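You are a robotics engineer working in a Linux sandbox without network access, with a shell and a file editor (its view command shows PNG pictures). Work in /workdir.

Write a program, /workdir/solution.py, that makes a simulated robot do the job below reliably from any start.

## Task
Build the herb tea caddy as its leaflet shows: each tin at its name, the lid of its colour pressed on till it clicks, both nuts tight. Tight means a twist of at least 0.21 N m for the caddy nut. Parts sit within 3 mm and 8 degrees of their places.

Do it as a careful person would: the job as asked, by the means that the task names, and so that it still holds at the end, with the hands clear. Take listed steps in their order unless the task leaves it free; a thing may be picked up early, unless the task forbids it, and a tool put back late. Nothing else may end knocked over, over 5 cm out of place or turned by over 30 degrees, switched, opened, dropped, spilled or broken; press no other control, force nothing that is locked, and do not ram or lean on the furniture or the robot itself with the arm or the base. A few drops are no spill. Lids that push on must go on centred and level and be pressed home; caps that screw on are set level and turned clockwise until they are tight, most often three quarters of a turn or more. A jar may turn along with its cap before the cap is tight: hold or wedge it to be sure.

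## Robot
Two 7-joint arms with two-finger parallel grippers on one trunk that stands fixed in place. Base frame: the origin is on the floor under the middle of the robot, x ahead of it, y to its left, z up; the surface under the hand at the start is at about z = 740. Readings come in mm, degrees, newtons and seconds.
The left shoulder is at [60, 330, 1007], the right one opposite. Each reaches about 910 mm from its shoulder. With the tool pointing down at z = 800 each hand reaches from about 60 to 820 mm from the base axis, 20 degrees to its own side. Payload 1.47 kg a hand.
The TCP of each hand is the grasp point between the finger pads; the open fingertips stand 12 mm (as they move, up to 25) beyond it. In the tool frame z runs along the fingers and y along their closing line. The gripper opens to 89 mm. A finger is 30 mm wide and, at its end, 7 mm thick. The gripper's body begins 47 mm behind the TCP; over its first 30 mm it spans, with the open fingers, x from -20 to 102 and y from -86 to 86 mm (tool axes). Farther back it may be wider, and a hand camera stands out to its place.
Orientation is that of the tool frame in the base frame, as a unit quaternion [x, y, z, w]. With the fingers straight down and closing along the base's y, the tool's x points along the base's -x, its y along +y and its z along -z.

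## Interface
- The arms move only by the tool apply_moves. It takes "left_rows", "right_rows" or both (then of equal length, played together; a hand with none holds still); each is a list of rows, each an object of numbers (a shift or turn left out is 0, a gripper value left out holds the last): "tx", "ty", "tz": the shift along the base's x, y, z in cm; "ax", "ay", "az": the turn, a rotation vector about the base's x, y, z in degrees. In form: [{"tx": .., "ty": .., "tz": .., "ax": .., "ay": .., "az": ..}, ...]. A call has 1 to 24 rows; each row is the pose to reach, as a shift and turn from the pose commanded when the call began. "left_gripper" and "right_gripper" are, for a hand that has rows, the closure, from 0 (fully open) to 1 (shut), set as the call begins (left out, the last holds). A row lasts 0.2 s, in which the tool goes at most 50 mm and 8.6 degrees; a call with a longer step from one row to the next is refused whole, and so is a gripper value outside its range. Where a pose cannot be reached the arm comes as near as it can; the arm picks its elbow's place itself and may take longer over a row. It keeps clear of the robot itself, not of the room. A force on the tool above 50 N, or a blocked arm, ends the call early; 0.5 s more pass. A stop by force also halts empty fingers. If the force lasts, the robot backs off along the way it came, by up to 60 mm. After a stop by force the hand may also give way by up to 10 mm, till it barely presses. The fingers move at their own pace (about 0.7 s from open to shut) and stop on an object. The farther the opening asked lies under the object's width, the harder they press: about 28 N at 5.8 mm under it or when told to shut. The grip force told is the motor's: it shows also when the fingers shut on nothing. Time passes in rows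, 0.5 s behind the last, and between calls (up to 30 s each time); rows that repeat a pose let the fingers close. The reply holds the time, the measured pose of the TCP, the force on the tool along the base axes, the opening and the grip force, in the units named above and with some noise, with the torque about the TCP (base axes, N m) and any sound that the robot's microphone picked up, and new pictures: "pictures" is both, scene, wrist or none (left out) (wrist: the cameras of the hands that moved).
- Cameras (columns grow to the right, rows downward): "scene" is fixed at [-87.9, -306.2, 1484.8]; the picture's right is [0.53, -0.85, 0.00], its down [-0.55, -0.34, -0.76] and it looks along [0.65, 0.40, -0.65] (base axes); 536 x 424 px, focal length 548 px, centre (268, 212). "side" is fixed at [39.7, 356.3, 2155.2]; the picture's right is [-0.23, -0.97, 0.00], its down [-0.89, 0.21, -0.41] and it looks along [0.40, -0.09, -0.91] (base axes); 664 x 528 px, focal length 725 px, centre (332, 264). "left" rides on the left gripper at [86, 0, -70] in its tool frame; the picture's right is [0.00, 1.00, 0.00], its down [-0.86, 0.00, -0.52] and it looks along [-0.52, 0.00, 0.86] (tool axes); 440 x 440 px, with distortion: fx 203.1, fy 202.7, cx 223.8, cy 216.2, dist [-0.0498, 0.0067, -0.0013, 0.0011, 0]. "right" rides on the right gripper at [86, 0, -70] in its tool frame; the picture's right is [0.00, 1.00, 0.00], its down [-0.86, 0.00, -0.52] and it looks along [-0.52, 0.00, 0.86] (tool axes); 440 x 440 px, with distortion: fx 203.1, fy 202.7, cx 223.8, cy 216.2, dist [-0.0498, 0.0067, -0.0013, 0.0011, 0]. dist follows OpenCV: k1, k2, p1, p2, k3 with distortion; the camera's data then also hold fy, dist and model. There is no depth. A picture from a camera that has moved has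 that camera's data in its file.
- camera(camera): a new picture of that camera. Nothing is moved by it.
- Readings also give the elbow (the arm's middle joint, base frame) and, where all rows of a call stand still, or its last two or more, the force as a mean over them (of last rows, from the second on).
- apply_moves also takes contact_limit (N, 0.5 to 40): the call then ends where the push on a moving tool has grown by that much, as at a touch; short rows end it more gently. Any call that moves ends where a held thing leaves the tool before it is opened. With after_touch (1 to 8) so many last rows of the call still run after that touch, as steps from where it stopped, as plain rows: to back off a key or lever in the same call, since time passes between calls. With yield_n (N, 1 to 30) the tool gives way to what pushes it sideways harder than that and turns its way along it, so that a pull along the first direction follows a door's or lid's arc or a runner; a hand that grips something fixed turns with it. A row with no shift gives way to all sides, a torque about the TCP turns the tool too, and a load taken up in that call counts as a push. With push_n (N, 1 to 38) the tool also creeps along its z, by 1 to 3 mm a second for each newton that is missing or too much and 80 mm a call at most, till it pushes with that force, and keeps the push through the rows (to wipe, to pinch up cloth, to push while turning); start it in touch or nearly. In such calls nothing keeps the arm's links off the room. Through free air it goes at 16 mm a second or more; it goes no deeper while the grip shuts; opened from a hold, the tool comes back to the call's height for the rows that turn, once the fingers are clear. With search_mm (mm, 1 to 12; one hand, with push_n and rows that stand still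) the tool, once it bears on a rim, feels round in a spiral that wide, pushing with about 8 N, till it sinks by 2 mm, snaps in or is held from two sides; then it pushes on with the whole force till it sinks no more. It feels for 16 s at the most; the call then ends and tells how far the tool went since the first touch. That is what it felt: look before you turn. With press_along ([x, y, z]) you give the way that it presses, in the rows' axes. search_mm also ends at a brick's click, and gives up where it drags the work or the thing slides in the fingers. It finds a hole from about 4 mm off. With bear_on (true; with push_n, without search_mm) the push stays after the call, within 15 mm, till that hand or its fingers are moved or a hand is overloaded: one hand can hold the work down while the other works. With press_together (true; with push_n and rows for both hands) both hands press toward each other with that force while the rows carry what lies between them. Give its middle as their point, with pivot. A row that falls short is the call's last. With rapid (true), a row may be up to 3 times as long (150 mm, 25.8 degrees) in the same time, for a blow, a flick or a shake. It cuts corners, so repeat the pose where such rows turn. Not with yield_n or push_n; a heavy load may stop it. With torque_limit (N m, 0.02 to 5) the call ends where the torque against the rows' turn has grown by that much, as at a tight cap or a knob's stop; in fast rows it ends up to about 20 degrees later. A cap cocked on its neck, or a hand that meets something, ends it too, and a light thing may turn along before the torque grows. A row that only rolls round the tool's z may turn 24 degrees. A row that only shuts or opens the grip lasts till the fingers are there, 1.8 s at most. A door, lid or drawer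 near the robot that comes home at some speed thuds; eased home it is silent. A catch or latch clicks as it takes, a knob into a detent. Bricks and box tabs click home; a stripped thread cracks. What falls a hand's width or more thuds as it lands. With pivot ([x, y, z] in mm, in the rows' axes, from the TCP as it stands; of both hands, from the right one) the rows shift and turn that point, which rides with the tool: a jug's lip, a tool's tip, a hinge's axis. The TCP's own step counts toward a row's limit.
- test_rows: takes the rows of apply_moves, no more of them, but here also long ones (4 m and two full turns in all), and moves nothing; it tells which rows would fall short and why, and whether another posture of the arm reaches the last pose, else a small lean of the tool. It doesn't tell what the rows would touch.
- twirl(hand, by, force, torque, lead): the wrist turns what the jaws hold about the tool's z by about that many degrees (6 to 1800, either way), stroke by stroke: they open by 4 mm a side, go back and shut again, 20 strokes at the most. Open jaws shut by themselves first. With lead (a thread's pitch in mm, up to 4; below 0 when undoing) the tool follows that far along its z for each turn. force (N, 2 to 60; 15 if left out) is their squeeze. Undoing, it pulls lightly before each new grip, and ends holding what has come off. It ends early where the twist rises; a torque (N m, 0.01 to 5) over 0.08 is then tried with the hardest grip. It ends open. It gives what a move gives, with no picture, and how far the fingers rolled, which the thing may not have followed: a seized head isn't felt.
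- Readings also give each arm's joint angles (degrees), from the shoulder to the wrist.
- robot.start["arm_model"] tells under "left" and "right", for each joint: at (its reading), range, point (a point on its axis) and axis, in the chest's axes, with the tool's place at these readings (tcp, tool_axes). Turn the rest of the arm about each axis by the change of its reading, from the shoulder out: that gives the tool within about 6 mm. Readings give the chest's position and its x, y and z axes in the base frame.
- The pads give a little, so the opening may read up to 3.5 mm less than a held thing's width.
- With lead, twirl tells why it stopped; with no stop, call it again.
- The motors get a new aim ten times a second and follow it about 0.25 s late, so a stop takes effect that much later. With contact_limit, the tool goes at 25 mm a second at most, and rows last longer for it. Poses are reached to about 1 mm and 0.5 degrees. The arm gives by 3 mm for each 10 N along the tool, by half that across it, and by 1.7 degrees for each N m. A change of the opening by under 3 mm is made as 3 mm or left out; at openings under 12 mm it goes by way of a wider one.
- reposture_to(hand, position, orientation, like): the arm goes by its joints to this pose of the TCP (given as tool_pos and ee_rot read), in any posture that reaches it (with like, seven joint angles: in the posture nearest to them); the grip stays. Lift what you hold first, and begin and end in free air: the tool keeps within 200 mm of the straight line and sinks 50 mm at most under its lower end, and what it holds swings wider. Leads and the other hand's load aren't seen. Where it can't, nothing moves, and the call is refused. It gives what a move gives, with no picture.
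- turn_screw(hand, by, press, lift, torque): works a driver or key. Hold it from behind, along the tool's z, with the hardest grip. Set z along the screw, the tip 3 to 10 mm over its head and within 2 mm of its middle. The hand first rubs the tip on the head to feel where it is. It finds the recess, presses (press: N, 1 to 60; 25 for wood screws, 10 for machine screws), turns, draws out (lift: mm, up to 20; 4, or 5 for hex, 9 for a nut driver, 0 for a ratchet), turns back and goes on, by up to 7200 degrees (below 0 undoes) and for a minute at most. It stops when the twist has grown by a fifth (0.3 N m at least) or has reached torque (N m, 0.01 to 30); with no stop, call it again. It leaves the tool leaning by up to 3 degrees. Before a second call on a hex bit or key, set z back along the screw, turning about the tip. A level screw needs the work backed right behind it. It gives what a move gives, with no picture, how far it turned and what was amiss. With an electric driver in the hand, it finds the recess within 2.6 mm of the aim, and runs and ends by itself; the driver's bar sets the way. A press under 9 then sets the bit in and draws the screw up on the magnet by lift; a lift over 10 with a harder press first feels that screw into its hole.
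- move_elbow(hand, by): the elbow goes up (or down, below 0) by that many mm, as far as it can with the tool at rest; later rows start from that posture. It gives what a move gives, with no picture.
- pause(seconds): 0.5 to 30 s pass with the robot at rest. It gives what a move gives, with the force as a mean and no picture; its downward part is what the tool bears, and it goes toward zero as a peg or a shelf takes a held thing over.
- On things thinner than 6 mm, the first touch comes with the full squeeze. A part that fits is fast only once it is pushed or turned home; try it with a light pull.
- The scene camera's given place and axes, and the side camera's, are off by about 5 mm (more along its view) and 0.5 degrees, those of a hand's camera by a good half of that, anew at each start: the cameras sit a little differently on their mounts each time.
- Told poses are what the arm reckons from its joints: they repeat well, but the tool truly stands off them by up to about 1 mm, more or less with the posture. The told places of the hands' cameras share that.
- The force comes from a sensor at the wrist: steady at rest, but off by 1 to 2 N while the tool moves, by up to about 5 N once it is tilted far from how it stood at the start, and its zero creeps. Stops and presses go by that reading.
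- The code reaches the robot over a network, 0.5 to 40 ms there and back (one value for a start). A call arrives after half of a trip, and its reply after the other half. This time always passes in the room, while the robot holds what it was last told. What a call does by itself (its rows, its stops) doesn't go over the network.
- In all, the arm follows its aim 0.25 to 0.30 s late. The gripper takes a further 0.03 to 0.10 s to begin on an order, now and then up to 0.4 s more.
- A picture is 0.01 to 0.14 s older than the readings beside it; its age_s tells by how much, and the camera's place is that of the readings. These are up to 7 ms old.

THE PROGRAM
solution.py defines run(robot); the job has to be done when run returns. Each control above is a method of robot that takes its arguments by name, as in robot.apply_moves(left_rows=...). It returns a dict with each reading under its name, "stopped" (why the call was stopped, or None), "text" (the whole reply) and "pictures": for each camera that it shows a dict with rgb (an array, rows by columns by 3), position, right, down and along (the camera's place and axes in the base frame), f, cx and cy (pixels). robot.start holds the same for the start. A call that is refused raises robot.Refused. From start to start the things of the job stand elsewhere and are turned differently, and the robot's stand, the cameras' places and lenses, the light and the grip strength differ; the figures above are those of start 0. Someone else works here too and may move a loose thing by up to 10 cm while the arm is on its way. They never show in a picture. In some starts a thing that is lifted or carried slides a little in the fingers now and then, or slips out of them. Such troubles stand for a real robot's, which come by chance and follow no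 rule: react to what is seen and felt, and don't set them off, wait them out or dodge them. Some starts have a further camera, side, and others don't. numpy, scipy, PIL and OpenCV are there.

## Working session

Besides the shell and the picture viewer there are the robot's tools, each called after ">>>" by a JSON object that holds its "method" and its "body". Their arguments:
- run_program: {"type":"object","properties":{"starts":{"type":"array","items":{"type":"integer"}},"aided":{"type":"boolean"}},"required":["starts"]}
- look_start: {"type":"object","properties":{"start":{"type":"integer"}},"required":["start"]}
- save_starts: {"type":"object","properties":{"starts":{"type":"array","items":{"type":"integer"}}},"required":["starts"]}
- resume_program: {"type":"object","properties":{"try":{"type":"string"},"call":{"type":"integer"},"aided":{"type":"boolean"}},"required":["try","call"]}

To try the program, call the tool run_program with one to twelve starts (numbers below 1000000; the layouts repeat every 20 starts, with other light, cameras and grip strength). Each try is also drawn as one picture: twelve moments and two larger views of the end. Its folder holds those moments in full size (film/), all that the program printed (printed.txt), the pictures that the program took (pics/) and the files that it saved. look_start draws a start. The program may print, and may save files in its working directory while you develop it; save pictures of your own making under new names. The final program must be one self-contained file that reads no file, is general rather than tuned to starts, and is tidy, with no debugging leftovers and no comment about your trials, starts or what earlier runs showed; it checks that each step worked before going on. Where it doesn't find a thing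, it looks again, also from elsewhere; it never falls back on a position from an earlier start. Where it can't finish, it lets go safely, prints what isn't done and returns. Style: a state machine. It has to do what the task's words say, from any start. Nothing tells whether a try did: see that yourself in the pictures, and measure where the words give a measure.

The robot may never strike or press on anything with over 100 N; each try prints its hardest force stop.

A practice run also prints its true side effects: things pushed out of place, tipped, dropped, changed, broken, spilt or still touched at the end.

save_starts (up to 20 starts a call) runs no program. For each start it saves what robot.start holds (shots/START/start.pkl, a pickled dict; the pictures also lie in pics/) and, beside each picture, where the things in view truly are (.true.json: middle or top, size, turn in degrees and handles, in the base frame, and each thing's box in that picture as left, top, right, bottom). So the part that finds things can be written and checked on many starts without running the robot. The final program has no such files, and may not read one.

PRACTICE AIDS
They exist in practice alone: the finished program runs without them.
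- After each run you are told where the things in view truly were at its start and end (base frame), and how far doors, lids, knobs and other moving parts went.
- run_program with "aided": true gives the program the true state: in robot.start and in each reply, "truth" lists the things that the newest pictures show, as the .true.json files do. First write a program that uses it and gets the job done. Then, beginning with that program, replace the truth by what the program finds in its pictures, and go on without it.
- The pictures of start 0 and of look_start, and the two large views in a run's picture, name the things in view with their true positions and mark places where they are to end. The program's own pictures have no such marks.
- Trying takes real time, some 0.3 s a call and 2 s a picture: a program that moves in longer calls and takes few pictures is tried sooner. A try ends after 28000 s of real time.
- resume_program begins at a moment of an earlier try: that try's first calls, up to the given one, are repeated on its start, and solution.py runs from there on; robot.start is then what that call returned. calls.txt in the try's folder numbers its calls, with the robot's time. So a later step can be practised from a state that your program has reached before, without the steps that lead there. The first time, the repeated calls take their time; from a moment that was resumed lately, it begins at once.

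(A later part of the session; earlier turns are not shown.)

```bash
cd /workdir && cat dev/shim.py build.py dev/res.py dev/x3.py dev/sub.py lg; ls dev; ls; ls runs 2>/dev/null | tail -30
```

```text
# ================= development shim =================
import pickle, time, traceback
np.set_printoptions(suppress=True, precision=1, linewidth=200)
DEV = dict(calls=0, pics=0, log=[], job=None, t0=time.process_time())
def ps(P):
    return '[%.1f %.1f %.1f|%.1f/%.1f]' % (*P.p, heading(P.x), min(angle(P.z, UP), angle(P.z, -UP)))
_ask = Link.ask
def ask(self, control, **a):
    DEV['calls'] += 1
    r = _ask(self, control, **a)
    if control == 'camera':
        DEV['pics'] += 1; DEV['truth'] = r.get('truth')
        if DEV['pics'] == 1: print('TRUTH', str(DEV['truth'])[:300], list(r))
        return r
    if 'left_tool_pos' in r:
        n = a.get('hand') or ('left' if 'left_rows' in a else 'right')
        extra = [l for l in r['text'].split('\n') if not l.startswith(('clock', 'left_', 'right_', 'chest', 'left j', 'right j'))]
        extra = '|'.join(extra).replace("the force on the tool changed by as much as was asked; the commanded pose now lies on the row's line, as far along as the tool got", 'TOUCH')
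        P = Pose(r[n + '_tool_pos'], Rotation.from_quat(r[n + '_ee_rot']).as_matrix())
        opts = {k: (round(v, 2) if isinstance(v, float) else v) for k, v in a.items() if not k.endswith('_rows') and k != 'press_along'}
        print('      #%d %s n%d %s -> %s F%s T%.2f g%.1f/%.0f %s' % (DEV['calls'], n[0], len(a.get(n + '_rows', ())), opts or '', ps(P), r[n + '_force'], r[n + '_wrist_torque'][2], r[n + '_finger_gap'], r[n + '_finger_force'], extra[:260]))
    return r
Link.ask = ask
_look = Arm.look
def look(self):
    v = _look(self); v.index = DEV['pics']; v.gap = self.gap
    DEV['log'].append(dict(kind='view', index=v.index, call=DEV['calls'], arm=self.name, tool=(v.tool.p, v.tool.R), gap=self.gap, truth=DEV['truth'], held=self.held and (self.held.name, self.hold.p, self.hold.R), state=DEV.get('states', [0])[-1], rgb=cv2.imencode('.png', v.rgb)[1]))
    return v
Arm.look = look
def snap(tag):
    j = DEV['job']; sc = j.scene
    T = [(t.name, t.pose.p, t.pose.R) for t in (sc.box, sc.leaflet, *sc.parts, *sc.mats) if t.pose]
    cams = {a.name: dict(mount=(a.camera.mount.p, a.camera.mount.R), focal=a.camera.focal, centre=a.camera.centre, dist=a.camera.dist, balance=a.camera.balance) for a in (j.left, j.right)}
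    DEV['log'].append(dict(kind='snap', tag=tag, pics=DEV['pics'], call=DEV['calls'], things=T, cams=cams, part=j.part.name))
_refit = Scene.refit
def refit(self, thing, views, slack, starts=(), axes=np.eye(3)):
    before = thing.pose
    DEV['log'].append(dict(kind='refit', name=thing.name, before=(before.p, before.R), views=[v.index for v in views], slack=slack, axes=axes))
    ok = _refit(self, thing, views, slack, starts, axes)
    e, c = evidence(thing, views[-1:], self.others(thing))
    print('    refit %s v%d(%d) %s e%.2f c%.2f d%s r%s -> %s' % (thing.name, views[-1].index, len(views), 'ok' if ok else 'FAIL', e, c, (thing.pose.p - before.p) @ axes, rotvec(thing.pose.R @ before.R.T) @ axes, ps(thing.pose)))
    snap('refit ' + thing.name)
    return oracle(thing, before, ok, views[-1], self.others(thing))
NAMES = {'herb caddy box': 'box', 'chamomile tin': 'yellow tin', 'mint tin': 'green tin', 'horchata tin': 'pink tin', 'aniseed tin': 'blue tin', 'guayusa tin': 'purple tin', 'verbena tin': 'orange tin', 'caddy handle': 'handle'}
def entries(t):
    if isinstance(t, dict):
        return [t] if 'centre' in t else [e for v in t.values() for e in entries(v)]
    return [e for v in t for e in entries(v)] if isinstance(t, (list, tuple)) else []
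def oracle(thing, before, ok, view, others):
    n = thing.name.replace('first ', '').replace('second ', '')
    E = [e for e in entries(DEV.get('truth')) if NAMES.get(e['name'], e['name'].replace('tin lid', 'lid')) == n]
    if not E: return ok
    q = min(E, key=lambda e: norm(e['centre'] - thing.middle)); c = np.array(q['centre'], float)
    if n == 'box':
        DEV['bias'] = (thing.pose.p - c - UP * 15) if ok and norm(thing.pose.p - c - UP * 15) < 4 else DEV.get('bias', 0)
        print('        true box d%s yaw%.1f' % (thing.pose.p - c - UP * 15, wrap(heading(thing.pose.x) - q['yaw'], 180))); return ok
    d = thing.middle - c; dt = min(thing.tilt, 180 - thing.tilt) - q['tilt']
    dy = 0 if thing.shape.round else wrap(heading(thing.pose.x) - q['yaw'], 180)
    bad = not ok or norm(d * LEVEL) > 3.2 or abs(d[2]) > 3 or abs(dt) > 4
    print('        true %s d%s tilt%.0f(%d) yaw%.1f %s' % (n, d, dt, q['tilt'], dy, 'MISS' if bad else ''))
    if not (ORACLE and bad) or q['tilt'] > 40 or norm(thing.at(before).middle - c) > 15: return ok
    DEV.setdefault('miss', []).append('%s/%s' % (n, DEV['states'][-1][0]))
    flat = swing(before.z, UP) @ before.R; flat = flat if thing.shape.round else spin(-wrap(heading(flat[:, 0]) - q['yaw'], 180)) @ flat
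    held = DEV['job'].arm.held is thing
    axes = [view.tool.y * s for s in SIGNS] if held else [spin(a)[:, 0] for a in range(0, 360, 15)]
    P = [Pose(c + R[:, 2] * thing.shape.height / 2, R) for R in (rot(a * q['tilt']) @ flat for a in axes)]
    thing.pose = max(P, key=lambda p: merit(thing.at(p), [view], others))
    return True
_grip = Arm.grip
def grip(self, gap):
    state = DEV.get('states', [[0]])[-1][0]
    if EXTRA and state in ('release', 'set_down') and gap > 0: self.look()
    _grip(self, gap)
    if EXTRA and state == 'pick' and gap == 0: self.look()
Arm.grip = grip
Scene.refit = refit
_find = Scene.find
def find(self, thing, views, area=AREA):
    t = time.process_time(); ok = _find(self, thing, views, area)
    print('    find %s %s' % (thing.name, 'e%.2f c%.2f ' % evidence(thing, views, self.others(thing)) + ps(thing.pose) if ok else 'NONE'), '%.0fs' % (time.process_time() - t))
    return ok
Scene.find = find
_plan = Planner.plan
def plan(self, part):
    t = time.process_time(); p = _plan(self, part); tool = part.pose @ p.grip
    print('    plan %s %s tool %s tw%.0f slack%.0f pitch%.0f gap%.0f spot %s %.1fs' % (part.name, p.arm.name, ps(tool), p.arm.twist(tool), p.arm.slack(tool), angle(p.grip.z, -UP), p.gap, p.spot and ps(p.spot), time.process_time() - t))
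    return p
Planner.plan = plan
class Stop(BaseException): pass
def wrap_state(name):
    f = getattr(Job, name)
    def g(self):
        print('  %s: %s  (call %d, pic %d, clock %.0f, cpu %.0f)' % (name.upper(), self.part.name, DEV['calls'], DEV['pics'], self.link.reply['clock'], time.process_time() - DEV['t0']))
        DEV.setdefault('states', []).append((name, self.part.name))
        if name == 'choose' and STOP_AFTER and (STOP_AFTER == 'survey' or any(p.done and p.name == STOP_AFTER for p in self.scene.parts)): raise Stop
        try:
            return f(self)
        except (ArithmeticError, AttributeError, TypeError, ValueError, LookupError) as e:
            print(traceback.format_exc()); DEV.setdefault('troubles', []).append(traceback.format_exc()[-200:]); raise Trouble('BUG')
        except Trouble as e:
            print('  !!TROUBLE', e); DEV.setdefault('troubles', []).append('%s/%s: %s' % (self.part.name, name, str(e)[:70])); raise
        finally:
            snap(name)
    g.__name__ = name
    setattr(Job, name, g)
if ORACLE:
    MOST_TROUBLES = 4
    _finish = Job.finish
    def finish(self):
        if self.part.done: return _finish(self)
        DEV.setdefault('skipped', []).append(self.part.name)
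        for p in self.scene.parts:
            if p is self.part or p.tin is self.part: p.done, p.seat = True, None
        self.inspected = True
        return self.choose
    Job.finish = finish
for _n in STATES: wrap_state(_n)
_init = Job.__init__
def init(self, robot):
    _init(self, robot); DEV['job'] = self
Job.__init__ = init
_run = run
def run(robot):
    try:
        _run(robot)
    except Stop:
        pass
    except Exception:
        print(traceback.format_exc()); DEV.setdefault('troubles', []).append(traceback.format_exc()[-400:])
    pickle.dump(DEV['log'], open('log.pkl', 'wb'))
    j = DEV['job']
    for a in (j.left, j.right):
        print('mount', a.name, a.camera.mount.p)
    print(' ' * 2600)
    print('SUMMARY calls %d pics %d clock %.0f cpu %.0f searches %d; skipped %s; miss %s; not done %s; troubles %s' % (DEV['calls'], DEV['pics'], j.link.reply['clock'], time.process_time() - DEV['t0'], sum(s[0] == 'search' for s in DEV['states']), DEV.get('skipped'), DEV.get('miss'), [p.name for p in j.scene.parts if not p.done][:3], DEV.get('troubles')))
import os,sys,glob,re
src=''.join(open(f).read() for f in sorted(glob.glob('/workdir/src/p[0-9]_*.py')))
if len(sys.argv)>1 and sys.argv[1]=='final':
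    open('/workdir/solution.py','w').write(src)
else:
    states=re.findall(r'\n    def (\w+)\(self\):',src[src.index('-- states\n'):])
    stop=sys.argv[1] if len(sys.argv)>1 else None
    open('/workdir/solution.py','w').write(src+f'\nSTOP_AFTER={stop!r}\nSTATES={states!r}\nORACLE={int(os.environ.get("ORACLE",0))}\nEXTRA={int(os.environ.get("EXTRA",0))}\n'+open('/workdir/dev/shim.py').read())
compile(open('/workdir/solution.py').read(),'s','exec'); print(len(src.split('\n')),'lines')
# res.py RUN CALL EXP.py : solution.py that restores the job's state at that call and runs exp(job)
import sys,os,glob,pickle,base64,subprocess
run,call,exp=sys.argv[1],int(sys.argv[2]),sys.argv[3]
L=pickle.load(open(glob.glob(f'/workdir/runs/{run}*')[0]+'/log.pkl','rb'))
S=[e for e in L if e['kind']=='snap' and e['call']<=call+int(os.environ.get('AHEAD',1))][-1]
V=[e for e in L if e['kind']=='view' and e['call']<=call+1][-1]
first=[e for e in L if e['kind']=='snap' and e['tag']=='survey'][0]
subprocess.run([sys.executable,'/workdir/build.py'])
blob=base64.b64encode(pickle.dumps((S,V['held'],V['arm'],first['things']))).decode()
open('/workdir/solution.py','a').write(f'''
import base64
def _run(robot):
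    S, held, armname, first = pickle.loads(base64.b64decode({blob!r}))
    job = Job(robot); sc = job.scene; mats = list(sc.mats); job.surveyed = True
    job.arm = job.left if armname == 'left' else job.right
    for a in (job.left, job.right):
        c = S['cams'][a.name]; a.camera.mount, a.camera.balance = Pose(*c['mount']), c['balance']
    named = {{t.name: t for t in (sc.box, sc.leaflet, *sc.parts)}}
    for n, p, R in S['things']: (mats.pop(0) if n == 'mat' else named[n]).pose = Pose(p, R)
    sc.stands = [Thing("stands", stands_shape(named[n].shape.solids[0].half[0]), Pose(p, R)) for n, p, R in first if 'divider' in n]
    job.part = named[S['part']]
    for p in sc.parts[:sc.parts.index(job.part)]:
        p.done = True
        seat = sc.box.pose.inverse() @ p.pose
        p.seat = seat if norm(seat.p - p.place.p) < 12 else None
    if held and job.arm.reading('finger_force') > 12:
        job.arm.held, job.arm.hold = named[held[0]], Pose(held[1], held[2]); job.plan = Plan(job.arm, job.arm.hold.inverse(), job.arm.gap + 20, 0)
        job.arm.held.pose = job.arm.pose @ job.arm.hold
    DEV['states'] = [('resume', job.part.name)]
    exp(job)
'''+open(exp).read())
compile(open('/workdir/solution.py').read(),'s','exec')
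def hover(job):
    arm, part, scene = job.arm, job.part, job.scene
    job.turn = job.planner.setting(arm, part, arm.hold, scene.target(part), part.handling.spins)[1]
    arm.move(job.goal().shifted(UP * 60)); arm.rest = arm.reading('force')
    view = arm.look(); scene.refit(part, [view], HELD_FAST, (), view.tool.R); arm.hold = view.tool.inverse() @ part.pose
    job.follow_box(view)
    return job.goal()
def exp(job):
    arm, part = job.arm, job.part
    arm.hold = centred(part, arm.hold)
    for along, across, yaw in [(0,0,0),(0,0,0),(0,0,0),(0,.4,0),(0,-.4,0),(.6,0,0),(-.6,0,0),(0,.8,0),(0,-.8,0),(1.1,0,0),(-1.1,0,0),(0,0,0)]:
        goal = hover(job); T = goal @ arm.hold
        tool = T.turned(spin(yaw)).shifted(T.x * along + T.y * across) @ arm.hold.inverse()
        arm.play([tool.shifted(UP * z) for z in (58, 52, 47)]); t0 = arm.reading('wrist_torque')
        hit = arm.feel(tool.shifted(UP * 22), 2, 2)
        c = T.inverse() @ arm.pose @ arm.hold
        print('TRY along%.1f across%.1f -> hit %d at %s yaw %.2f F%s T%s' % (along, across, hit, np.round(c.p - UP * 36.5, 2).tolist(), heading(c.x), arm.load @ T.R, np.round((arm.reading('wrist_torque') - t0) @ T.R * 100)))
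        arm.play([arm.aim.shifted(UP * z) for z in (3, 8, 16, 26)])
def sub(f,a,b):
    f=[g for g in __import__('glob').glob('/workdir/src/p*.py')+['/workdir/dev/shim.py'] if f in g][0]
    s=open(f).read(); assert s.count(a)==1,(f,s.count(a),a); open(f,'w').write(s.replace(a,b))
#!/bin/bash
# lg RUN PATTERN [N] [occurrence]
f=$(ls -d /workdir/runs/$1*|head -1)/printed.txt
grep -v '^ *$' $f | sed -e "s/'contact_limit': /cl/; s/'[a-z]*_gripper': /gr/; s/stopped in row/row/; s/(left hand): //; s/(right hand): //; s/^ *//; s/(call.*clock/(t/; s/, cpu.*)/)/" | cut -c1-${W:-200} | awk -v p="$2" -v k=${4:-1} '$0~p{c++} c>=k' | head -${3:-40}
all1.pkl
all10.pkl
all13.pkl
all16.pkl
all18.pkl
all19.pkl
all2.pkl
all3.pkl
all5.pkl
all6.pkl
all8.pkl
all9.pkl
e1.py
e10.py
e11.py
e2.py
e3.py
e4.py
e5.py
e6.py
e7.py
e8.py
e9.py
fing.py
found1.pkl
found10.pkl
found13.pkl
found16.pkl
found18.pkl
found19.pkl
found2.pkl
found3.pkl
found5.pkl
found6.pkl
found8.pkl
found9.pkl
h1.py
h2.py
h3.py
inhand.py
ins.py
m1.py
m2.py
m3.py
m4.py
m5.py
m6.py
m7.py
m8.py
off.py
pairs.py
raw.py
res.py
shim.py
show.py
src_022
sub.py
t1.py
t2.py
t3.py
times.py
x1.py
x2.py
x3.py
xarm.py
xlib.py
build.py
cal0.pkl
dev
geo.py
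lg
mont.py
pics
runs
sh.py
shots
solution.py
src
start0
truth.pkl
v
018_start0
019_start21
019_start22
019_start23
019_start24
019_start25
019_start26
019_start27
019_start28
019_start29
019_start30
020_start0
021_start0
021_start31
021_start33
021_start34
021_start35
022_start40
022_start42
022_start44
022_start45
022_start46
022_start49
022_start51
022_start53
022_start54
022_start57
023_start54
024_start54
025_start54
```

```bash
cd /workdir && cat dev/h2.py | head -40; cat dev/ins.py; python dev/ins.py handle 022_start42 022_start45 022_start49 022_start53 022_start54 022_start57 2>&1 | cut -c1-220 | head -50
```

```text
import sys; sys.path.insert(0,'/workdir/dev')
from h1 import *
kind=sys.argv[1]; slack=eval(sys.argv[2]); E=[]
for L,i,v,sc,part,q in cases(R22):
    if kind not in part.name: continue
    tool,others=v.tool,sc.others(part); out=''
    for inj in (0,6):
        P=part.pose.shifted(UP*inj)
        def tried(start):
            t=part.at(start); fit([t],[v],others,slack,COARSE,tool.R); e,c=evidence(t,[v],others); return e*(.5+.5*c),t.pose,e,c
        x=max((tried(P.shifted(-UP*d)) for d in (0,3,6,9)),key=first_item)
        t=part.at(x[1]); d=(t.middle-q['centre']-UP*.6)@tool.R if q else (t.middle-part.middle)@tool.R
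        out+=' | e%.2f c%.2f err[%4.1f %4.1f] t%4.1f'%(x[2],x[3],d[0],d[2],t.tilt); E.append([d[0],d[2],t.tilt-(q['tilt'] if q else 0),x[2],x[3]])
    if max(abs(np.array(E[-2:])[:,:2]).ravel())>1.6 or abs(E[-1][2])>3 or E[-1][3]<.4: print(L.start,'v%-3d %-12s'%(i,part.name[:12]),'true t%-2s'%(q and q['tilt']),out)
np.set_printoptions(precision=2); print(kind,len(E)//2,'mean',np.mean(E,0),'sd',np.std(E,0))
# ins.py KIND RUN... : compact account of insertions, in the part's axes
import sys,re,glob,numpy as np
for run in sys.argv[2:]:
    T=open(glob.glob(f'/workdir/runs/{run}*')[0]+'/printed.txt').read()
    B=re.split(r'\n(?=  [A-Z_]+: )',T)
    for a,b in zip(B,B[1:]):
        if not (b.startswith('  INSERT') and sys.argv[1] in b.split('\n')[0]): continue
        name=b.split(': ')[1].split('  (')[0]
        tr=re.findall(r'true (.*?) d\[(.*?)\] (?:tilt\S+\((\d+)\) )?yaw(\S+)',a); out=''
        C=re.findall(r'#\d+ l n\d+ (.*?)-> \[(\S+) (\S+) (\S+)\|(\S+)/(\S+)\] F\[(.*?)\] T(\S+)',b)
        yaw=np.radians(float(C[0][4])); R=np.array([[np.cos(yaw),np.sin(yaw)],[-np.sin(yaw),np.cos(yaw)]])
        pb=[t for t in tr if t[0]=='box']; pp=[t for t in tr if t[0]!='box' and t[0].split()[-1]==name.split()[-1]]
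        if pb and pp:
            d=np.array(pp[-1][1].split(),float)-np.array(pb[-1][1].split(),float); out='err%s z%.1f t%s yaw%.1f'%(np.round(R@d[:2],1),d[2],pp[-1][2],float(pp[-1][3])-float(pb[-1][3]))
        z0=float(C[0][3]); s=''
        for c in C[1:]:
            F=np.array(eval('['+c[6]+']')); f=R@F[:2]
            s+=' %s%.1f'%('w' if 'push' in c[0] else '',float(c[3])-z0)+('(%.0f,%.0f,%.0f;%.2f)'%(*f,F[2],float(c[7])) if 'push' in c[0] else '')
        print(run[-2:],name[:12],re.findall(r'pic (\d+)',b)[0],out,s[:170],'FAIL' if 'TROUBLE' in b else '')
42 handle 182 err[ 0.7 -0.4] z-1.1 t0 yaw0.7  -9.1 w-15.1(1,2,-0;0.05) -18.0 w-27.1(1,3,3;0.06) -27.1 
45 handle 157 err[ 0.7 -0.5] z-1.4 t0 yaw0.3  -8.8 w-13.9(-1,1,1;0.02) -27.2 
49 handle 193 err[-0.5 -0.4] z-0.7 t0 yaw0.0  -11.7 w-26.8(2,1,2;-0.02) -26.8 
53 handle 176 err[-1.4 -0.5] z-2.4 t1 yaw-0.2  -9.6 w-12.5(-2,1,2;0.12) -12.8 w-21.9(-0,-1,-1;0.05) -26.8 
54 handle 167 err[ 1.5 -0.3] z-0.1 t1 yaw0.2  -7.1 w-12.8(2,-2,-1;0.14) -20.8 w-26.0(3,-3,2;0.06) -26.0 
57 handle 156 err[0.8 0.4] z-0.1 t1 yaw-0.1  -19.9 w-26.0(0,-3,2;-0.01) -26.0 
```

```bash
cd /workdir && W=190 ./lg 022_start53 'INSERT: first nut' 45; echo; W=190 ./lg 022_start53 'RELEASE: first nut' 1; grep -n 'RELEASE: first nut' runs/022_start53/printed.txt | head -1
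```

```text
INSERT: first nut  (t 1244)
#676 l n4  -> [742.8 224.7 845.8|13.1/0.6] F[0.1, 0.0, -0.7] T0.01 g26.8/27 
#677 l n8 {cl3} -> [743.3 224.7 831.5|13.1/0.3] F[0.1, 0.2, 0.5] T0.01 g26.8/28 row 8 TOUCH
TIGHTEN: first nut  (t 1248)
#678 l n7 {'push_n': 4} -> [743.4 225.3 831.2|-13.4/0.2] F[1.0, 0.3, 3.2] T0.03 g26.8/28 
#679 l n10 {gr0.61} -> [742.7 224.3 828.2|40.0/0.2] F[-0.2, 0.0, -0.5] T0.01 g34.1/0 
#680 l n2 {gr1.0} -> [743.0 223.8 828.5|39.9/0.3] F[1.1, -0.8, -0.2] T0.00 g27.9/28 
#681 l n9 {'torque_limit': 0.3} -> [742.5 225.7 828.3|-13.8/0.2] F[-0.6, 1.4, -6.1] T0.01 g27.9/28 
#682 l n10 {gr0.61} -> [743.7 223.5 834.7|40.0/0.5] F[0.2, -0.2, -0.3] T0.00 g34.1/0 
#683 l n2 {gr1.0} -> [743.7 223.3 834.6|39.9/0.5] F[0.4, -0.6, -0.3] T0.00 g26.8/27 
#684 l n9 {'torque_limit': 0.3} -> [743.5 225.3 834.3|-13.7/0.3] F[-4.0, -0.2, 5.0] T0.03 g26.8/28 
#685 l n10 {gr0.61} -> [743.5 224.5 827.6|40.0/0.2] F[0.3, 0.0, -0.5] T0.01 g34.1/0 
#686 l n2 {gr1.0} -> [744.1 224.2 827.9|39.9/0.2] F[2.1, -1.4, -0.4] T0.00 g27.9/28 
#687 l n9 {'torque_limit': 0.3} -> [742.4 227.9 827.6|-13.6/0.2] F[2.3, 2.1, -4.7] T0.04 g27.9/28 
#688 l n10 {gr0.61} -> [742.5 221.8 834.7|40.1/0.3] F[-1.6, 0.4, 0.6] T0.03 g34.1/1 
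#689 l n2 {gr1.0} -> [741.6 224.9 834.7|40.3/0.2] F[-4.9, 2.9, 1.4] T0.04 g27.9/28 
#690 l n9 {'torque_limit': 0.3} -> [743.0 226.5 834.1|-14.0/0.5] F[-9.2, 4.1, 5.8] T0.04 g27.9/28 
#691 l n10 {gr0.61} -> [744.5 220.6 827.8|39.8/1.0] F[-0.8, 1.4, 0.6] T0.01 g34.1/1 
#692 l n2 {gr1.0} -> [742.9 223.3 827.6|40.0/0.7] F[-4.9, 3.9, 1.4] T0.02 g27.5/29 
#693 l n9 {'torque_limit': 0.3} -> [743.5 224.5 827.8|-13.9/0.7] F[-2.4, 1.8, -5.4] T0.01 g27.5/27 
#694 l n10 {gr0.61} -> [743.8 223.3 833.9|39.8/0.8] F[0.0, -0.5, -0.2] T0.02 g33.7/0 
#695 l n2 {gr1.0} -> [744.5 222.4 834.2|39.9/1.1] F[2.6, -1.8, -0.1] T0.03 g27.3/28 
#696 l n9 {'torque_limit': 0.3} -> [743.7 224.6 834.4|-13.6/0.9] F[3.4, -2.4, 1.3] T0.03 g26.8/28 
#697 l n10 {gr0.61} -> [741.8 225.1 827.2|39.7/0.5] F[0.8, -2.9, -0.8] T-0.02 g34.3/2 
#698 l n2 {gr1.0} -> [742.5 225.3 828.2|40.1/0.6] F[2.8, -2.6, -0.1] T-0.02 g26.4/29 
#699 l n9 {'torque_limit': 0.3} -> [741.8 228.1 828.1|-14.4/0.3] F[-1.4, 2.2, -3.6] T0.04 g26.4/28 
#700 l n10 {gr0.61} -> [742.6 223.3 831.5|40.4/0.6] F[0.2, -0.2, -0.3] T0.01 g34.1/0 
#701 l n2 {gr1.0} -> [741.9 224.3 831.5|40.3/0.5] F[-2.9, 1.6, 0.5] T0.02 g27.9/28 
#702 l n9 {'torque_limit': 0.3} -> [741.7 228.1 831.3|-13.7/0.8] F[-9.9, 3.7, 3.4] T0.03 g27.9/28 
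#703 l n10 {gr0.61} -> [744.0 221.5 829.8|39.6/0.8] F[-1.9, 0.4, -0.1] T0.03 g34.3/1 
#704 l n2 {gr1.0} -> [743.4 224.8 829.5|39.8/0.5] F[-6.1, 3.9, 0.9] T0.04 g26.8/29 
#705 l n9 {'torque_limit': 0.3} -> [743.0 227.2 829.4|-13.7/0.5] F[-4.6, 4.3, 0.2] T0.04 g26.8/28 
#706 l n10 {gr0.61} -> [743.2 220.8 831.8|39.6/0.7] F[0.3, 0.3, -0.1] T0.00 g34.1/0 
#707 l n2 {gr1.0} -> [742.5 223.4 831.5|39.9/0.5] F[-3.2, 2.6, 1.3] T0.04 g26.8/28 
#708 l n9 {'torque_limit': 0.3} -> [741.6 227.6 831.4|-13.6/0.3] F[-5.5, 4.1, 3.3] T0.04 g26.8/28 
#709 l n10 {gr0.61} -> [743.4 222.3 828.9|39.6/0.8] F[-0.3, 0.1, -0.1] T-0.01 g34.1/0 
#710 l n2 {gr1.0} -> [742.5 223.6 829.0|39.6/0.5] F[-3.0, 2.1, 1.4] T0.02 g27.5/28 
#711 l n9 {'torque_limit': 0.3} -> [742.0 227.4 828.8|-13.8/0.4] F[-3.3, 2.6, -0.1] T0.02 g27.5/28 
#712 l n10 {gr0.61} -> [742.8 223.6 830.7|40.1/0.6] F[-0.2, 0.4, -0.3] T0.00 g34.8/0 
#713 l n2 {gr1.0} -> [742.7 223.7 830.7|40.0/0.6] F[-0.1, 0.2, -0.3] T0.01 g27.5/28 
#714 l n9 {'torque_limit': 0.3} -> [741.9 227.4 830.5|-13.9/0.4] F[0.9, 0.6, 0.5] T0.00 g27.5/28 
#715 l n10 {gr0.61} -> [741.6 224.9 829.5|40.0/0.2] F[-0.3, 0.2, -0.4] T0.00 g34.3/0 
#716 l n2 {gr1.0} -> [742.4 223.8 829.9|40.0/0.3] F[2.4, -1.4, 0.1] T0.00 g27.5/28 
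#717 l n9 {'torque_limit': 0.3} -> [741.5 227.6 829.6|-13.8/0.4] F[-0.3, -0.5, 2.4] T0.00 g27.5/28 
#718 l n10 {gr0.61} -> [740.8 226.9 828.8|40.1/0.1] F[-0.4, 0.1, -0.4] T0.01 g34.8/0 

RELEASE: first nut  (t 1571)
1323:  RELEASE: first nut  (call 816, pic 184, clock 1571, cpu 176)
```

```bash
cd /workdir && python dev/ins.py nut 022_start42 022_start44 022_start45 022_start49 022_start53 022_start54 022_start57 2>&1 | cut -c1-220 | head -40; for r in 42 45 49 53 54 57; do awk '/^  TIGHTEN/{n=0;on=1} /torque_limit/{if(on)n++} /^  (RELEASE|RECOVER)/{if(on){printf "%s %d; ", $1, n; on=0}}' runs/022_start$r/printed.txt; echo; done
```

```text
42 first nut 212   -6.5 w-8.2(-1,2,2;0.03) -13.7 
44 first nut 190   -6.3 w-6.0(-0,-0,1;-0.03) -6.0 w-6.1(-0,0,2;-0.03) -6.1 w-6.2(-1,0,1;-0.03) -6.3 w-6.3(-2,-1,2;-0.03) -6.3 FAIL
44 first nut 191   -7.2 w-7.1(0,-0,1;-0.02) -7.6 w-6.8(0,-0,1;-0.03) -6.8 w-7.5(-1,-2,2;-0.02) -7.4 w-7.5(-1,-2,1;-0.02) -7.2 FAIL
44 first nut 192   -6.3 w-6.3(0,1,3;-0.02) -6.3 w-6.4(-0,-1,0;-0.02) -6.3 w-6.6(-0,-1,1;-0.02) -6.7 w-6.5(-0,-1,4;-0.02) -6.7 FAIL
44 first nut 193   -6.8 w-7.2(0,-0,0;-0.02) -7.9 w-6.6(0,-0,0;-0.02) -6.6 w-7.0(0,-0,1;-0.02) -7.4 w-6.7(0,0,1;-0.02) -6.7 FAIL
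44 first nut 194   -7.2 w-5.9(0,-0,1;-0.02) -5.9 w-6.8(-1,-1,2;-0.01) -6.7 w-6.6(1,-2,1;-0.03) -6.2 w-6.6(0,-0,1;-0.02) -6.8 FAIL
44 second nut 198   -10.4 w-14.2(1,-0,1;-0.01) -15.3 
45 first nut 165   -5.8 w-6.4(-1,1,2;0.00) -6.8 w-6.8(-0,1,1;0.00) -6.3 w-6.5(0,1,0;0.00) -7.7 w-6.9(-0,1,1;0.00) -7.7 FAIL
45 first nut 166   -6.9 w-7.6(-1,1,2;0.01) -7.3 w-7.4(-0,1,1;0.01) -8.7 w-12.1(-2,2,1;0.00) -13.1 
45 second nut 174   -13.1 
49 second nut 260   -8.9 w-8.3(-1,-0,2;-0.02) -8.3 w-9.3(-2,0,2;-0.01) -9.2 w-8.9(-1,0,1;-0.02) -8.8 w-8.2(-2,0,4;-0.01) -8.3 FAIL
49 second nut 261   -9.7 w-8.4(-0,1,2;-0.02) -8.4 w-13.5(-2,1,0;0.00) -15.0 
53 first nut 184   -14.3 
53 second nut 190   -9.1 w-14.9(-0,-0,2;-0.01) -14.9 
54 first nut 175   -7.4 w-8.9(-0,-3,1;-0.03) -8.9 w-7.3(-1,0,-0;-0.04) -7.2 w-14.7(-0,-4,1;-0.03) -14.7 
54 second nut 183   -8.3 w-9.1(1,-2,1;-0.04) -9.2 w-8.4(1,-2,1;-0.03) -8.6 w-9.2(0,-3,0;-0.04) -9.1 w-9.2(1,-3,2;-0.04) -9.5 FAIL
54 second nut 184   -8.4 w-10.3(1,-2,1;-0.03) -10.2 w-9.7(0,-4,0;-0.05) -9.2 w-8.4(-2,-0,2;-0.04) -8.5 w-9.1(-2,-3,2;-0.04) -9.4 FAIL
54 second nut 185   -9.2 w-8.9(2,-3,1;-0.04) -8.6 w-8.2(-2,-1,2;-0.04) -8.2 w-14.1(2,-1,-2;-0.04) -14.2 
57 first nut 162   -6.4 w-6.5(-1,1,3;-0.01) -6.6 w-6.4(-1,0,2;0.00) -6.4 w-13.1(-2,-1,3;0.00) -13.1 
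57 second nut 168   -6.7 w-6.8(-2,1,3;-0.01) -6.8 w-13.7(-3,-1,3;-0.03) -13.7 
RECOVER: 60; 
RELEASE: 40; RELEASE: 48; 
RECOVER: 39; 
RELEASE: 44; RELEASE: 41; 
RELEASE: 40; RELEASE: 42; 
RELEASE: 42; RELEASE: 55; 
```

```bash
cd /workdir && W=200 ./lg 022_start42 'INSERT: first nut' 24; echo; grep -n -B14 'RELEASE: first nut' runs/022_start53/printed.txt | cut -c1-330
```

```text
INSERT: first nut  (t 1397)
#738 l n4  -> [735.3 153.6 844.2|22.8/1.2] F[-0.5, 0.2, -0.7] T0.03 g27.7/28 
#739 l n8 {cl3} -> [736.1 153.3 837.7|22.3/1.7] F[-0.7, 0.7, 0.4] T0.03 g27.7/28 row 6 TOUCH
#740 l n22 {'push_n': 2} -> [735.0 155.2 836.0|22.5/1.3] F[-1.4, 1.7, 1.6] T0.03 g27.7/28 
#741 l n4 {cl3} -> [735.7 155.6 830.5|22.5/1.5] F[-2.6, 2.9, 1.8] T0.03 g27.7/28 row 3 TOUCH
TIGHTEN: first nut  (t 1408)
#742 l n7 {'push_n': 4} -> [735.6 155.6 830.4|-4.1/1.4] F[-2.2, 3.4, 2.4] T0.05 g27.7/28 
#743 l n10 {gr0.61} -> [735.9 154.4 829.0|49.2/1.6] F[-0.2, 0.6, 0.0] T0.03 g34.3/0 
#744 l n2 {gr1.0} -> [735.5 155.4 829.1|49.0/1.7] F[-2.9, 1.7, 0.5] T0.02 g27.7/28 
#745 l n9 {'torque_limit': 0.3} -> [735.1 155.7 828.9|-4.5/1.2] F[-2.8, 1.9, -1.4] T0.04 g27.7/28 
#746 l n10 {gr0.61} -> [737.1 155.1 831.0|49.8/1.4] F[-0.4, 0.1, -0.3] T0.02 g34.7/0 
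#747 l n2 {gr1.0} -> [735.9 155.5 831.7|49.7/1.4] F[-3.3, 1.8, 0.9] T0.02 g27.7/28 
#748 l n9 {'torque_limit': 0.3} -> [736.0 155.4 831.5|-4.5/1.8] F[-4.2, 2.0, 2.0] T0.04 g27.3/29 
#749 l n10 {gr0.61} -> [736.2 155.0 828.9|49.2/1.3] F[-0.7, 0.3, -0.3] T0.03 g34.3/0 
#750 l n2 {gr1.0} -> [735.6 155.7 829.1|49.2/1.4] F[-3.0, 1.8, 0.7] T0.03 g27.7/28 
#751 l n9 {'torque_limit': 0.3} -> [735.6 155.6 829.0|-4.5/1.6] F[-1.7, 2.8, -0.9] T0.05 g27.7/28 
#752 l n10 {gr0.61} -> [736.0 154.7 831.1|49.3/1.4] F[-0.4, 0.2, -0.4] T0.03 g33.5/0 
#753 l n2 {gr1.0} -> [735.5 155.2 831.2|49.4/1.5] F[-2.9, 1.5, 0.7] T0.02 g27.3/28 
#754 l n9 {'torque_limit': 0.3} -> [735.2 155.5 830.9|-4.5/1.5] F[-4.7, 2.7, 2.4] T0.06 g27.3/27 
#755 l n10 {gr0.61} -> [736.8 154.9 828.8|49.5/1.2] F[-0.5, 0.3, -0.3] T0.03 g34.3/0 
#756 l n2 {gr1.0} -> [736.4 155.8 828.6|49.5/1.3] F[-3.5, 1.8, 0.8] T0.02 g27.7/28 
#757 l n9 {'torque_limit': 0.3} -> [736.5 155.3 828.5|-4.6/1.5] F[3.6, 1.8, -4.4] T0.05 g27.7/28 
#758 l n10 {gr0.61} -> [734.4 155.4 831.8|49.7/1.7] F[-0.5, 0.2, -0.3] T0.03 g33.9/0 
#759 l n2 {gr1.0} -> [734.9 154.9 832.0|49.5/1.7] F[0.8, 0.0, 0.1] T0.02 g27.3/28 

1309-      #803 l n2 {'left_gripper': 1.0} -> [739.3 229.8 825.5|39.8/0.6] F[1.6, 0.7, 1.5] T0.00 g26.8/28 
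1310-      #804 l n9 {'torque_limit': 0.3} -> [738.9 233.0 825.5|-13.6/0.3] F[-1.8, 2.3, 0.5] T0.11 g26.8/28 
1311-      #805 l n10 {'left_gripper': 0.61} -> [739.1 230.4 825.1|39.8/0.2] F[0.6, 0.5, 0.4] T0.00 g34.1/0 
1312-      #806 l n2 {'left_gripper': 1.0} -> [739.5 230.2 825.1|39.7/0.4] F[2.4, -0.5, 0.5] T0.00 g27.9/28 
1313-      #807 l n9 {'torque_limit': 0.3} -> [739.3 233.6 824.9|-13.7/0.4] F[1.5, 1.3, 0.1] T0.05 g27.9/28 
1314-      #808 l n10 {'left_gripper': 0.61} -> [738.3 231.5 825.4|40.0/0.2] F[0.1, 0.3, 0.1] T0.00 g34.1/0 
1315-      #809 l n2 {'left_gripper': 1.0} -> [739.3 230.1 825.9|39.9/0.3] F[2.0, -0.2, 0.6] T0.00 g26.8/28 
1316-      #810 l n9 {'torque_limit': 0.3} -> [738.1 233.5 825.7|-13.2/0.4] F[-1.0, 0.7, 3.2] T0.32 g27.5/28 
1317-      #811 l n10 {'left_gripper': 0.61} -> [739.6 231.2 823.4|39.3/0.6] F[0.3, 0.6, -0.3] T0.00 g34.3/0 
1318-      #812 l n2 {'left_gripper': 1.0} -> [739.8 231.0 824.5|39.4/0.5] F[1.5, 0.2, 1.3] T-0.02 g27.5/28 
1319-      #813 l n19  -> [738.9 233.6 824.3|-13.4/0.2] F[-2.0, 1.9, 0.5] T0.33 g26.8/27 
1320-      #814 l n10 {'left_gripper': 0.61} -> [739.1 230.3 825.6|39.8/0.4] F[0.2, 0.4, -0.2] T0.00 g34.1/0 
1321-      #815 l n2 {'left_gripper': 1.0} -> [739.1 230.3 825.8|39.6/0.4] F[1.4, -0.1, 0.0] T-0.05 g27.9/28 
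1322-      #816 l n0 {'hand': 'left', 'by': 20, 'force': 40, 'torque': 0.3} -> [738.1 231.4 825.8|23.0/0.4] F[0.4, 0.5, 0.1] T0.00 g42.0/0 fingers rolled: 1.0|strokes: 2|stopped: the twist at the wrist rose to the torque asked for
1323:  RELEASE: first nut  (call 816, pic 184, clock 1571, cpu 176)
```

```bash
cd /workdir && W=150 ./lg 022_start42 'TIGHTEN: first nut' 215 | awk 'NR>20 && (NR%9==0 || NR>178)'; echo ======; W=150 ./lg 022_start49 'TIGHTEN: second nut' 130 | tail -22
```

```text
#767 l n10 {gr0.61} -> [736.6 154.8 827.6|49.4/1.3] F[-0.3, 0.2, -0.3] T0.02 g33.9/0 
#776 l n10 {gr0.61} -> [736.0 153.5 830.3|49.5/0.8] F[-0.1, -0.1, -0.4] T0.02 g33.9/0 
#785 l n10 {gr0.61} -> [735.8 156.2 825.7|49.3/1.6] F[-0.3, 0.5, -0.1] T0.02 g33.9/0 
#794 l n10 {gr0.61} -> [737.6 153.9 829.9|49.4/1.2] F[-0.5, 0.2, -0.4] T0.01 g33.9/0 
#803 l n10 {gr0.61} -> [736.8 153.4 827.5|49.5/1.7] F[0.0, 1.0, -0.1] T0.01 g33.9/0 
#812 l n10 {gr0.61} -> [737.9 151.6 827.4|48.9/1.3] F[0.3, 0.7, 0.0] T0.01 g33.9/0 
#821 l n10 {gr0.61} -> [736.8 153.6 825.2|49.2/1.6] F[0.7, 2.5, 0.0] T-0.05 g33.9/1 
#830 l n10 {gr0.61} -> [736.6 153.2 827.6|49.7/1.6] F[0.1, 0.2, -0.5] T0.01 g33.9/0 
#839 l n10 {gr0.61} -> [737.6 153.3 824.5|49.3/1.3] F[-0.3, 0.9, -0.6] T0.00 g33.9/0 
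#848 l n10 {gr0.61} -> [736.7 153.5 825.2|49.4/1.4] F[0.4, 0.9, -0.8] T0.00 g33.9/0 
#857 l n10 {gr0.61} -> [738.0 153.5 823.6|49.4/1.3] F[-0.3, 0.4, -1.1] T0.00 g33.9/0 
#866 l n10 {gr0.61} -> [737.7 152.7 824.9|49.3/1.0] F[0.2, 1.3, -0.8] T-0.01 g33.9/0 
#875 l n10 {gr0.61} -> [737.8 153.3 823.7|49.5/1.4] F[-0.1, 0.5, -0.5] T0.01 g33.9/0 
#884 l n10 {gr0.61} -> [737.7 153.6 824.0|49.4/1.8] F[-0.4, 0.1, -1.0] T0.02 g33.9/0 
#893 l n10 {gr0.61} -> [737.8 152.7 824.6|49.5/1.4] F[0.5, 1.5, -0.8] T-0.03 g34.3/0 
#902 l n10 {gr0.61} -> [737.7 153.2 824.1|49.5/1.7] F[0.8, 0.9, -0.2] T0.00 g34.3/0 
#911 l n10 {gr0.61} -> [739.0 152.2 824.7|49.5/1.6] F[-0.1, 0.5, -0.7] T0.01 g34.3/0 
#919 l n9 {'torque_limit': 0.3} -> [739.5 152.6 824.0|-4.2/1.6] F[-0.9, 3.1, -0.8] T0.04 g27.3/27 
#920 l n10 {gr0.61} -> [739.4 151.7 824.2|49.3/1.3] F[-0.2, 0.5, -0.9] T0.01 g34.3/0 
#921 l n2 {gr1.0} -> [738.4 152.4 824.4|49.2/1.4] F[-3.6, 2.0, 0.7] T0.06 g27.7/28 
#922 l n9 {'torque_limit': 0.3} -> [739.7 152.6 824.0|-4.6/1.7] F[1.0, 2.2, -0.8] T0.05 g27.3/28 
#923 l n10 {gr0.61} -> [739.0 152.0 824.7|49.5/1.3] F[-0.7, 0.1, -1.1] T0.02 g34.3/0 
#924 l n2 {gr1.0} -> [738.4 152.6 824.3|49.4/1.4] F[-2.1, 1.7, -1.0] T-0.02 g27.7/28 
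#925 l n9 {'torque_limit': 0.3} -> [739.8 152.2 824.1|-4.3/1.4] F[-0.8, 2.1, -0.7] T0.05 g27.3/28 
#926 l n10 {gr0.61} -> [739.1 152.2 823.7|49.2/1.6] F[-0.4, 0.1, -0.9] T0.00 g34.3/0 
#927 l n2 {gr1.0} -> [738.9 152.8 824.0|49.7/1.6] F[-2.6, 1.7, -0.1] T0.06 g27.7/28 
#928 l n9 {'torque_limit': 0.3} -> [739.7 152.3 824.1|-4.7/1.2] F[-0.2, 0.2, -0.9] T0.06 g27.3/27 
#929 l n10 {gr0.61} -> [739.7 151.7 824.6|49.3/1.9] F[-0.3, 0.3, -1.1] T0.02 g34.3/0 
#930 l n2 {gr1.0} -> [739.2 153.1 824.9|49.3/1.9] F[-2.0, 1.6, -0.9] T-0.02 g27.7/28 
#931 l n9 {'torque_limit': 0.3} -> [739.8 152.3 824.4|-4.4/1.1] F[1.5, 2.3, -1.2] T0.05 g27.3/28 
#932 l n10 {gr0.61} -> [740.0 151.6 824.0|49.5/1.6] F[-0.2, 0.1, -0.9] T0.00 g34.3/0 
#933 l n2 {gr1.0} -> [739.2 152.9 823.5|49.4/1.7] F[-2.9, 1.4, -0.9] T0.02 g27.7/28 
#934 l n9 {'torque_limit': 0.3} -> [740.6 152.6 824.1|-4.6/1.2] F[-0.1, 2.6, -1.3] T0.02 g27.7/28 
!!TROUBLE it does not get tight
first nut: it does not get tight
RECOVER: first nut  (t 1860)
#935 l n2 {gr0.6} -> [740.2 151.3 824.2|-4.7/1.2] F[-0.5, 0.1, -1.1] T0.02 g35.5/0 
#936 l n3  -> [741.0 151.3 864.3|-4.6/1.3] F[-0.4, 0.0, -1.2] T0.01 g35.5/0 
CHOOSE: first nut  (t 1863)
LOCATE: first nut  (t 1863)
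plan first nut left tool [734.9 156.6 831.7|10.9/0.4] tw205 slack18 pitch0 gap47 spot None 0.1s
#937 l n6 {gr0.47} -> [734.7 155.1 901.5|10.8/0.6] F[-0.3, -0.1, -0.6] T0.01 g47.6/0 
refit first nut v213(1) ok e0.50 c0.43 d[ 5.4 -0.7  5.4] r[-16.5   0.8   0.5] -> [740.3 156.0 822.7|176.4/16.1]
plan first nut left tool [740.5 160.0 836.6|-3.6/16.1] tw190 slack25 pitch0 gap47 spot None 0.0s
#939 l n5 {gr0.47} -> [741.9 178.7 903.4|-3.5/15.9] F[-0.4, 0.2, -1.2] T0.03 g47.6/0 
refit first nut v214(2) ok e0.70 c0.51 d[ 5.4 -1.7  3.8] r[ 7.3 13.4 -3.6] -> [745.7 154.3 826.5|173.6/16.9]
plan first nut left tool [744.1 156.0 845.3|10.6/5.7] tw205 slack19 pitch16 gap47 spot [533.6 -111.9 763.0|137.0/0.0] 0.1s
#941 l n4 {gr0.47} -> [743.3 161.1 914.9|10.7/6.2] F[0.0, 0.1, -1.2] T0.01 g47.6/0 
refit first nut v215(3) ok e0.82 c0.48 d[ -6.8  -2.8 -15.6] r[ 6.6 -2.8 -1.1] -> [738.9 151.6 810.9|174.0/12.1]
PICK: first nut  (t 1879)
#943 l n3  -> [731.3 149.7 898.3|9.3/4.0] F[-0.1, -0.5, -0.9] T0.04 g47.6/0 
#944 l n18 {cl4} -> [736.7 150.1 828.8|9.4/4.0] F[-0.2, 0.1, -1.0] T0.02 g47.6/0 
refit first nut v216(4) ok e0.68 c0.34 d[ 0.1 -0.   0.2] r[ 0.6 -5.   0. ] -> [739.0 151.6 811.1|174.2/7.0]
#946 l n1 {cl4} -> [735.2 149.9 828.9|9.3/4.0] F[-0.4, 0.2, -1.1] T0.03 g47.6/0 
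======
#995 l n2 {gr1.0} -> [473.6 142.0 823.4|4.0/3.0] F[-1.9, -5.7, 2.2] T-0.03 g28.1/28 
#996 l n9 {'torque_limit': 0.3} -> [472.8 143.2 823.2|-49.5/2.7] F[0.6, -4.3, -1.4] T0.01 g28.1/28 
#997 l n10 {gr0.61} -> [474.0 141.8 825.2|3.7/2.8] F[0.7, -1.5, 0.6] T-0.03 g34.9/0 
#998 l n2 {gr1.0} -> [474.4 145.8 825.7|3.8/2.9] F[-0.3, 4.5, 2.8] T-0.03 g26.6/28 
#999 l n9 {'torque_limit': 0.3} -> [471.3 138.2 825.5|-50.1/2.7] F[-2.8, -1.6, 3.7] T0.03 g26.6/28 
#1000 l n10 {gr0.61} -> [474.1 140.1 823.8|4.0/2.6] F[-1.4, -3.2, 1.3] T-0.09 g34.6/1 
#1001 l n2 {gr1.0} -> [473.0 141.2 823.9|4.0/2.8] F[-4.4, -1.6, 3.1] T-0.06 g26.3/28 
#1002 l n9 {'torque_limit': 0.3} -> [472.5 140.2 823.9|-49.5/2.6] F[-2.6, -4.8, 0.7] T0.07 g26.3/28 
#1003 l n10 {gr0.61} -> [475.1 141.3 825.0|4.0/2.7] F[0.7, -1.7, 0.8] T-0.03 g33.8/0 
#1004 l n2 {gr1.0} -> [473.9 142.7 825.5|3.9/2.9] F[-2.8, 0.7, 2.9] T-0.06 g28.1/28 
#1005 l n9 {'torque_limit': 0.3} -> [472.7 139.5 825.2|-50.1/2.8] F[-2.8, -0.6, 4.0] T0.04 g27.7/28 
#1006 l n10 {gr0.61} -> [474.6 139.8 823.6|4.0/2.5] F[0.5, -1.5, 0.7] T-0.03 g33.8/0 
#1007 l n2 {gr1.0} -> [474.6 140.6 824.0|3.0/2.4] F[1.1, 0.4, 1.6] T-0.69 g31.3/28 
!!TROUBLE the fingers lost it
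second nut: the fingers lost it
RECOVER: second nut  (t 1938)
#1008 l n2 {gr0.56} -> [474.2 140.4 823.7|4.0/2.4] F[0.6, -1.2, 0.8] T-0.03 g39.2/0 
#1009 l n3  -> [476.1 140.9 863.7|4.0/2.4] F[0.4, -1.6, 0.9] T-0.04 g39.2/0 
CHOOSE: second nut  (t 1941)
LOCATE: second nut  (t 1941)
plan second nut left tool [471.5 144.3 830.8|-19.7/0.3] tw185 slack261 pitch0 gap47 spot None 0.1s
#1010 l n7 {gr0.47} -> [470.9 144.0 900.0|-19.6/0.4] F[0.5, -1.5, 0.8] T-0.03 g47.2/0 
```

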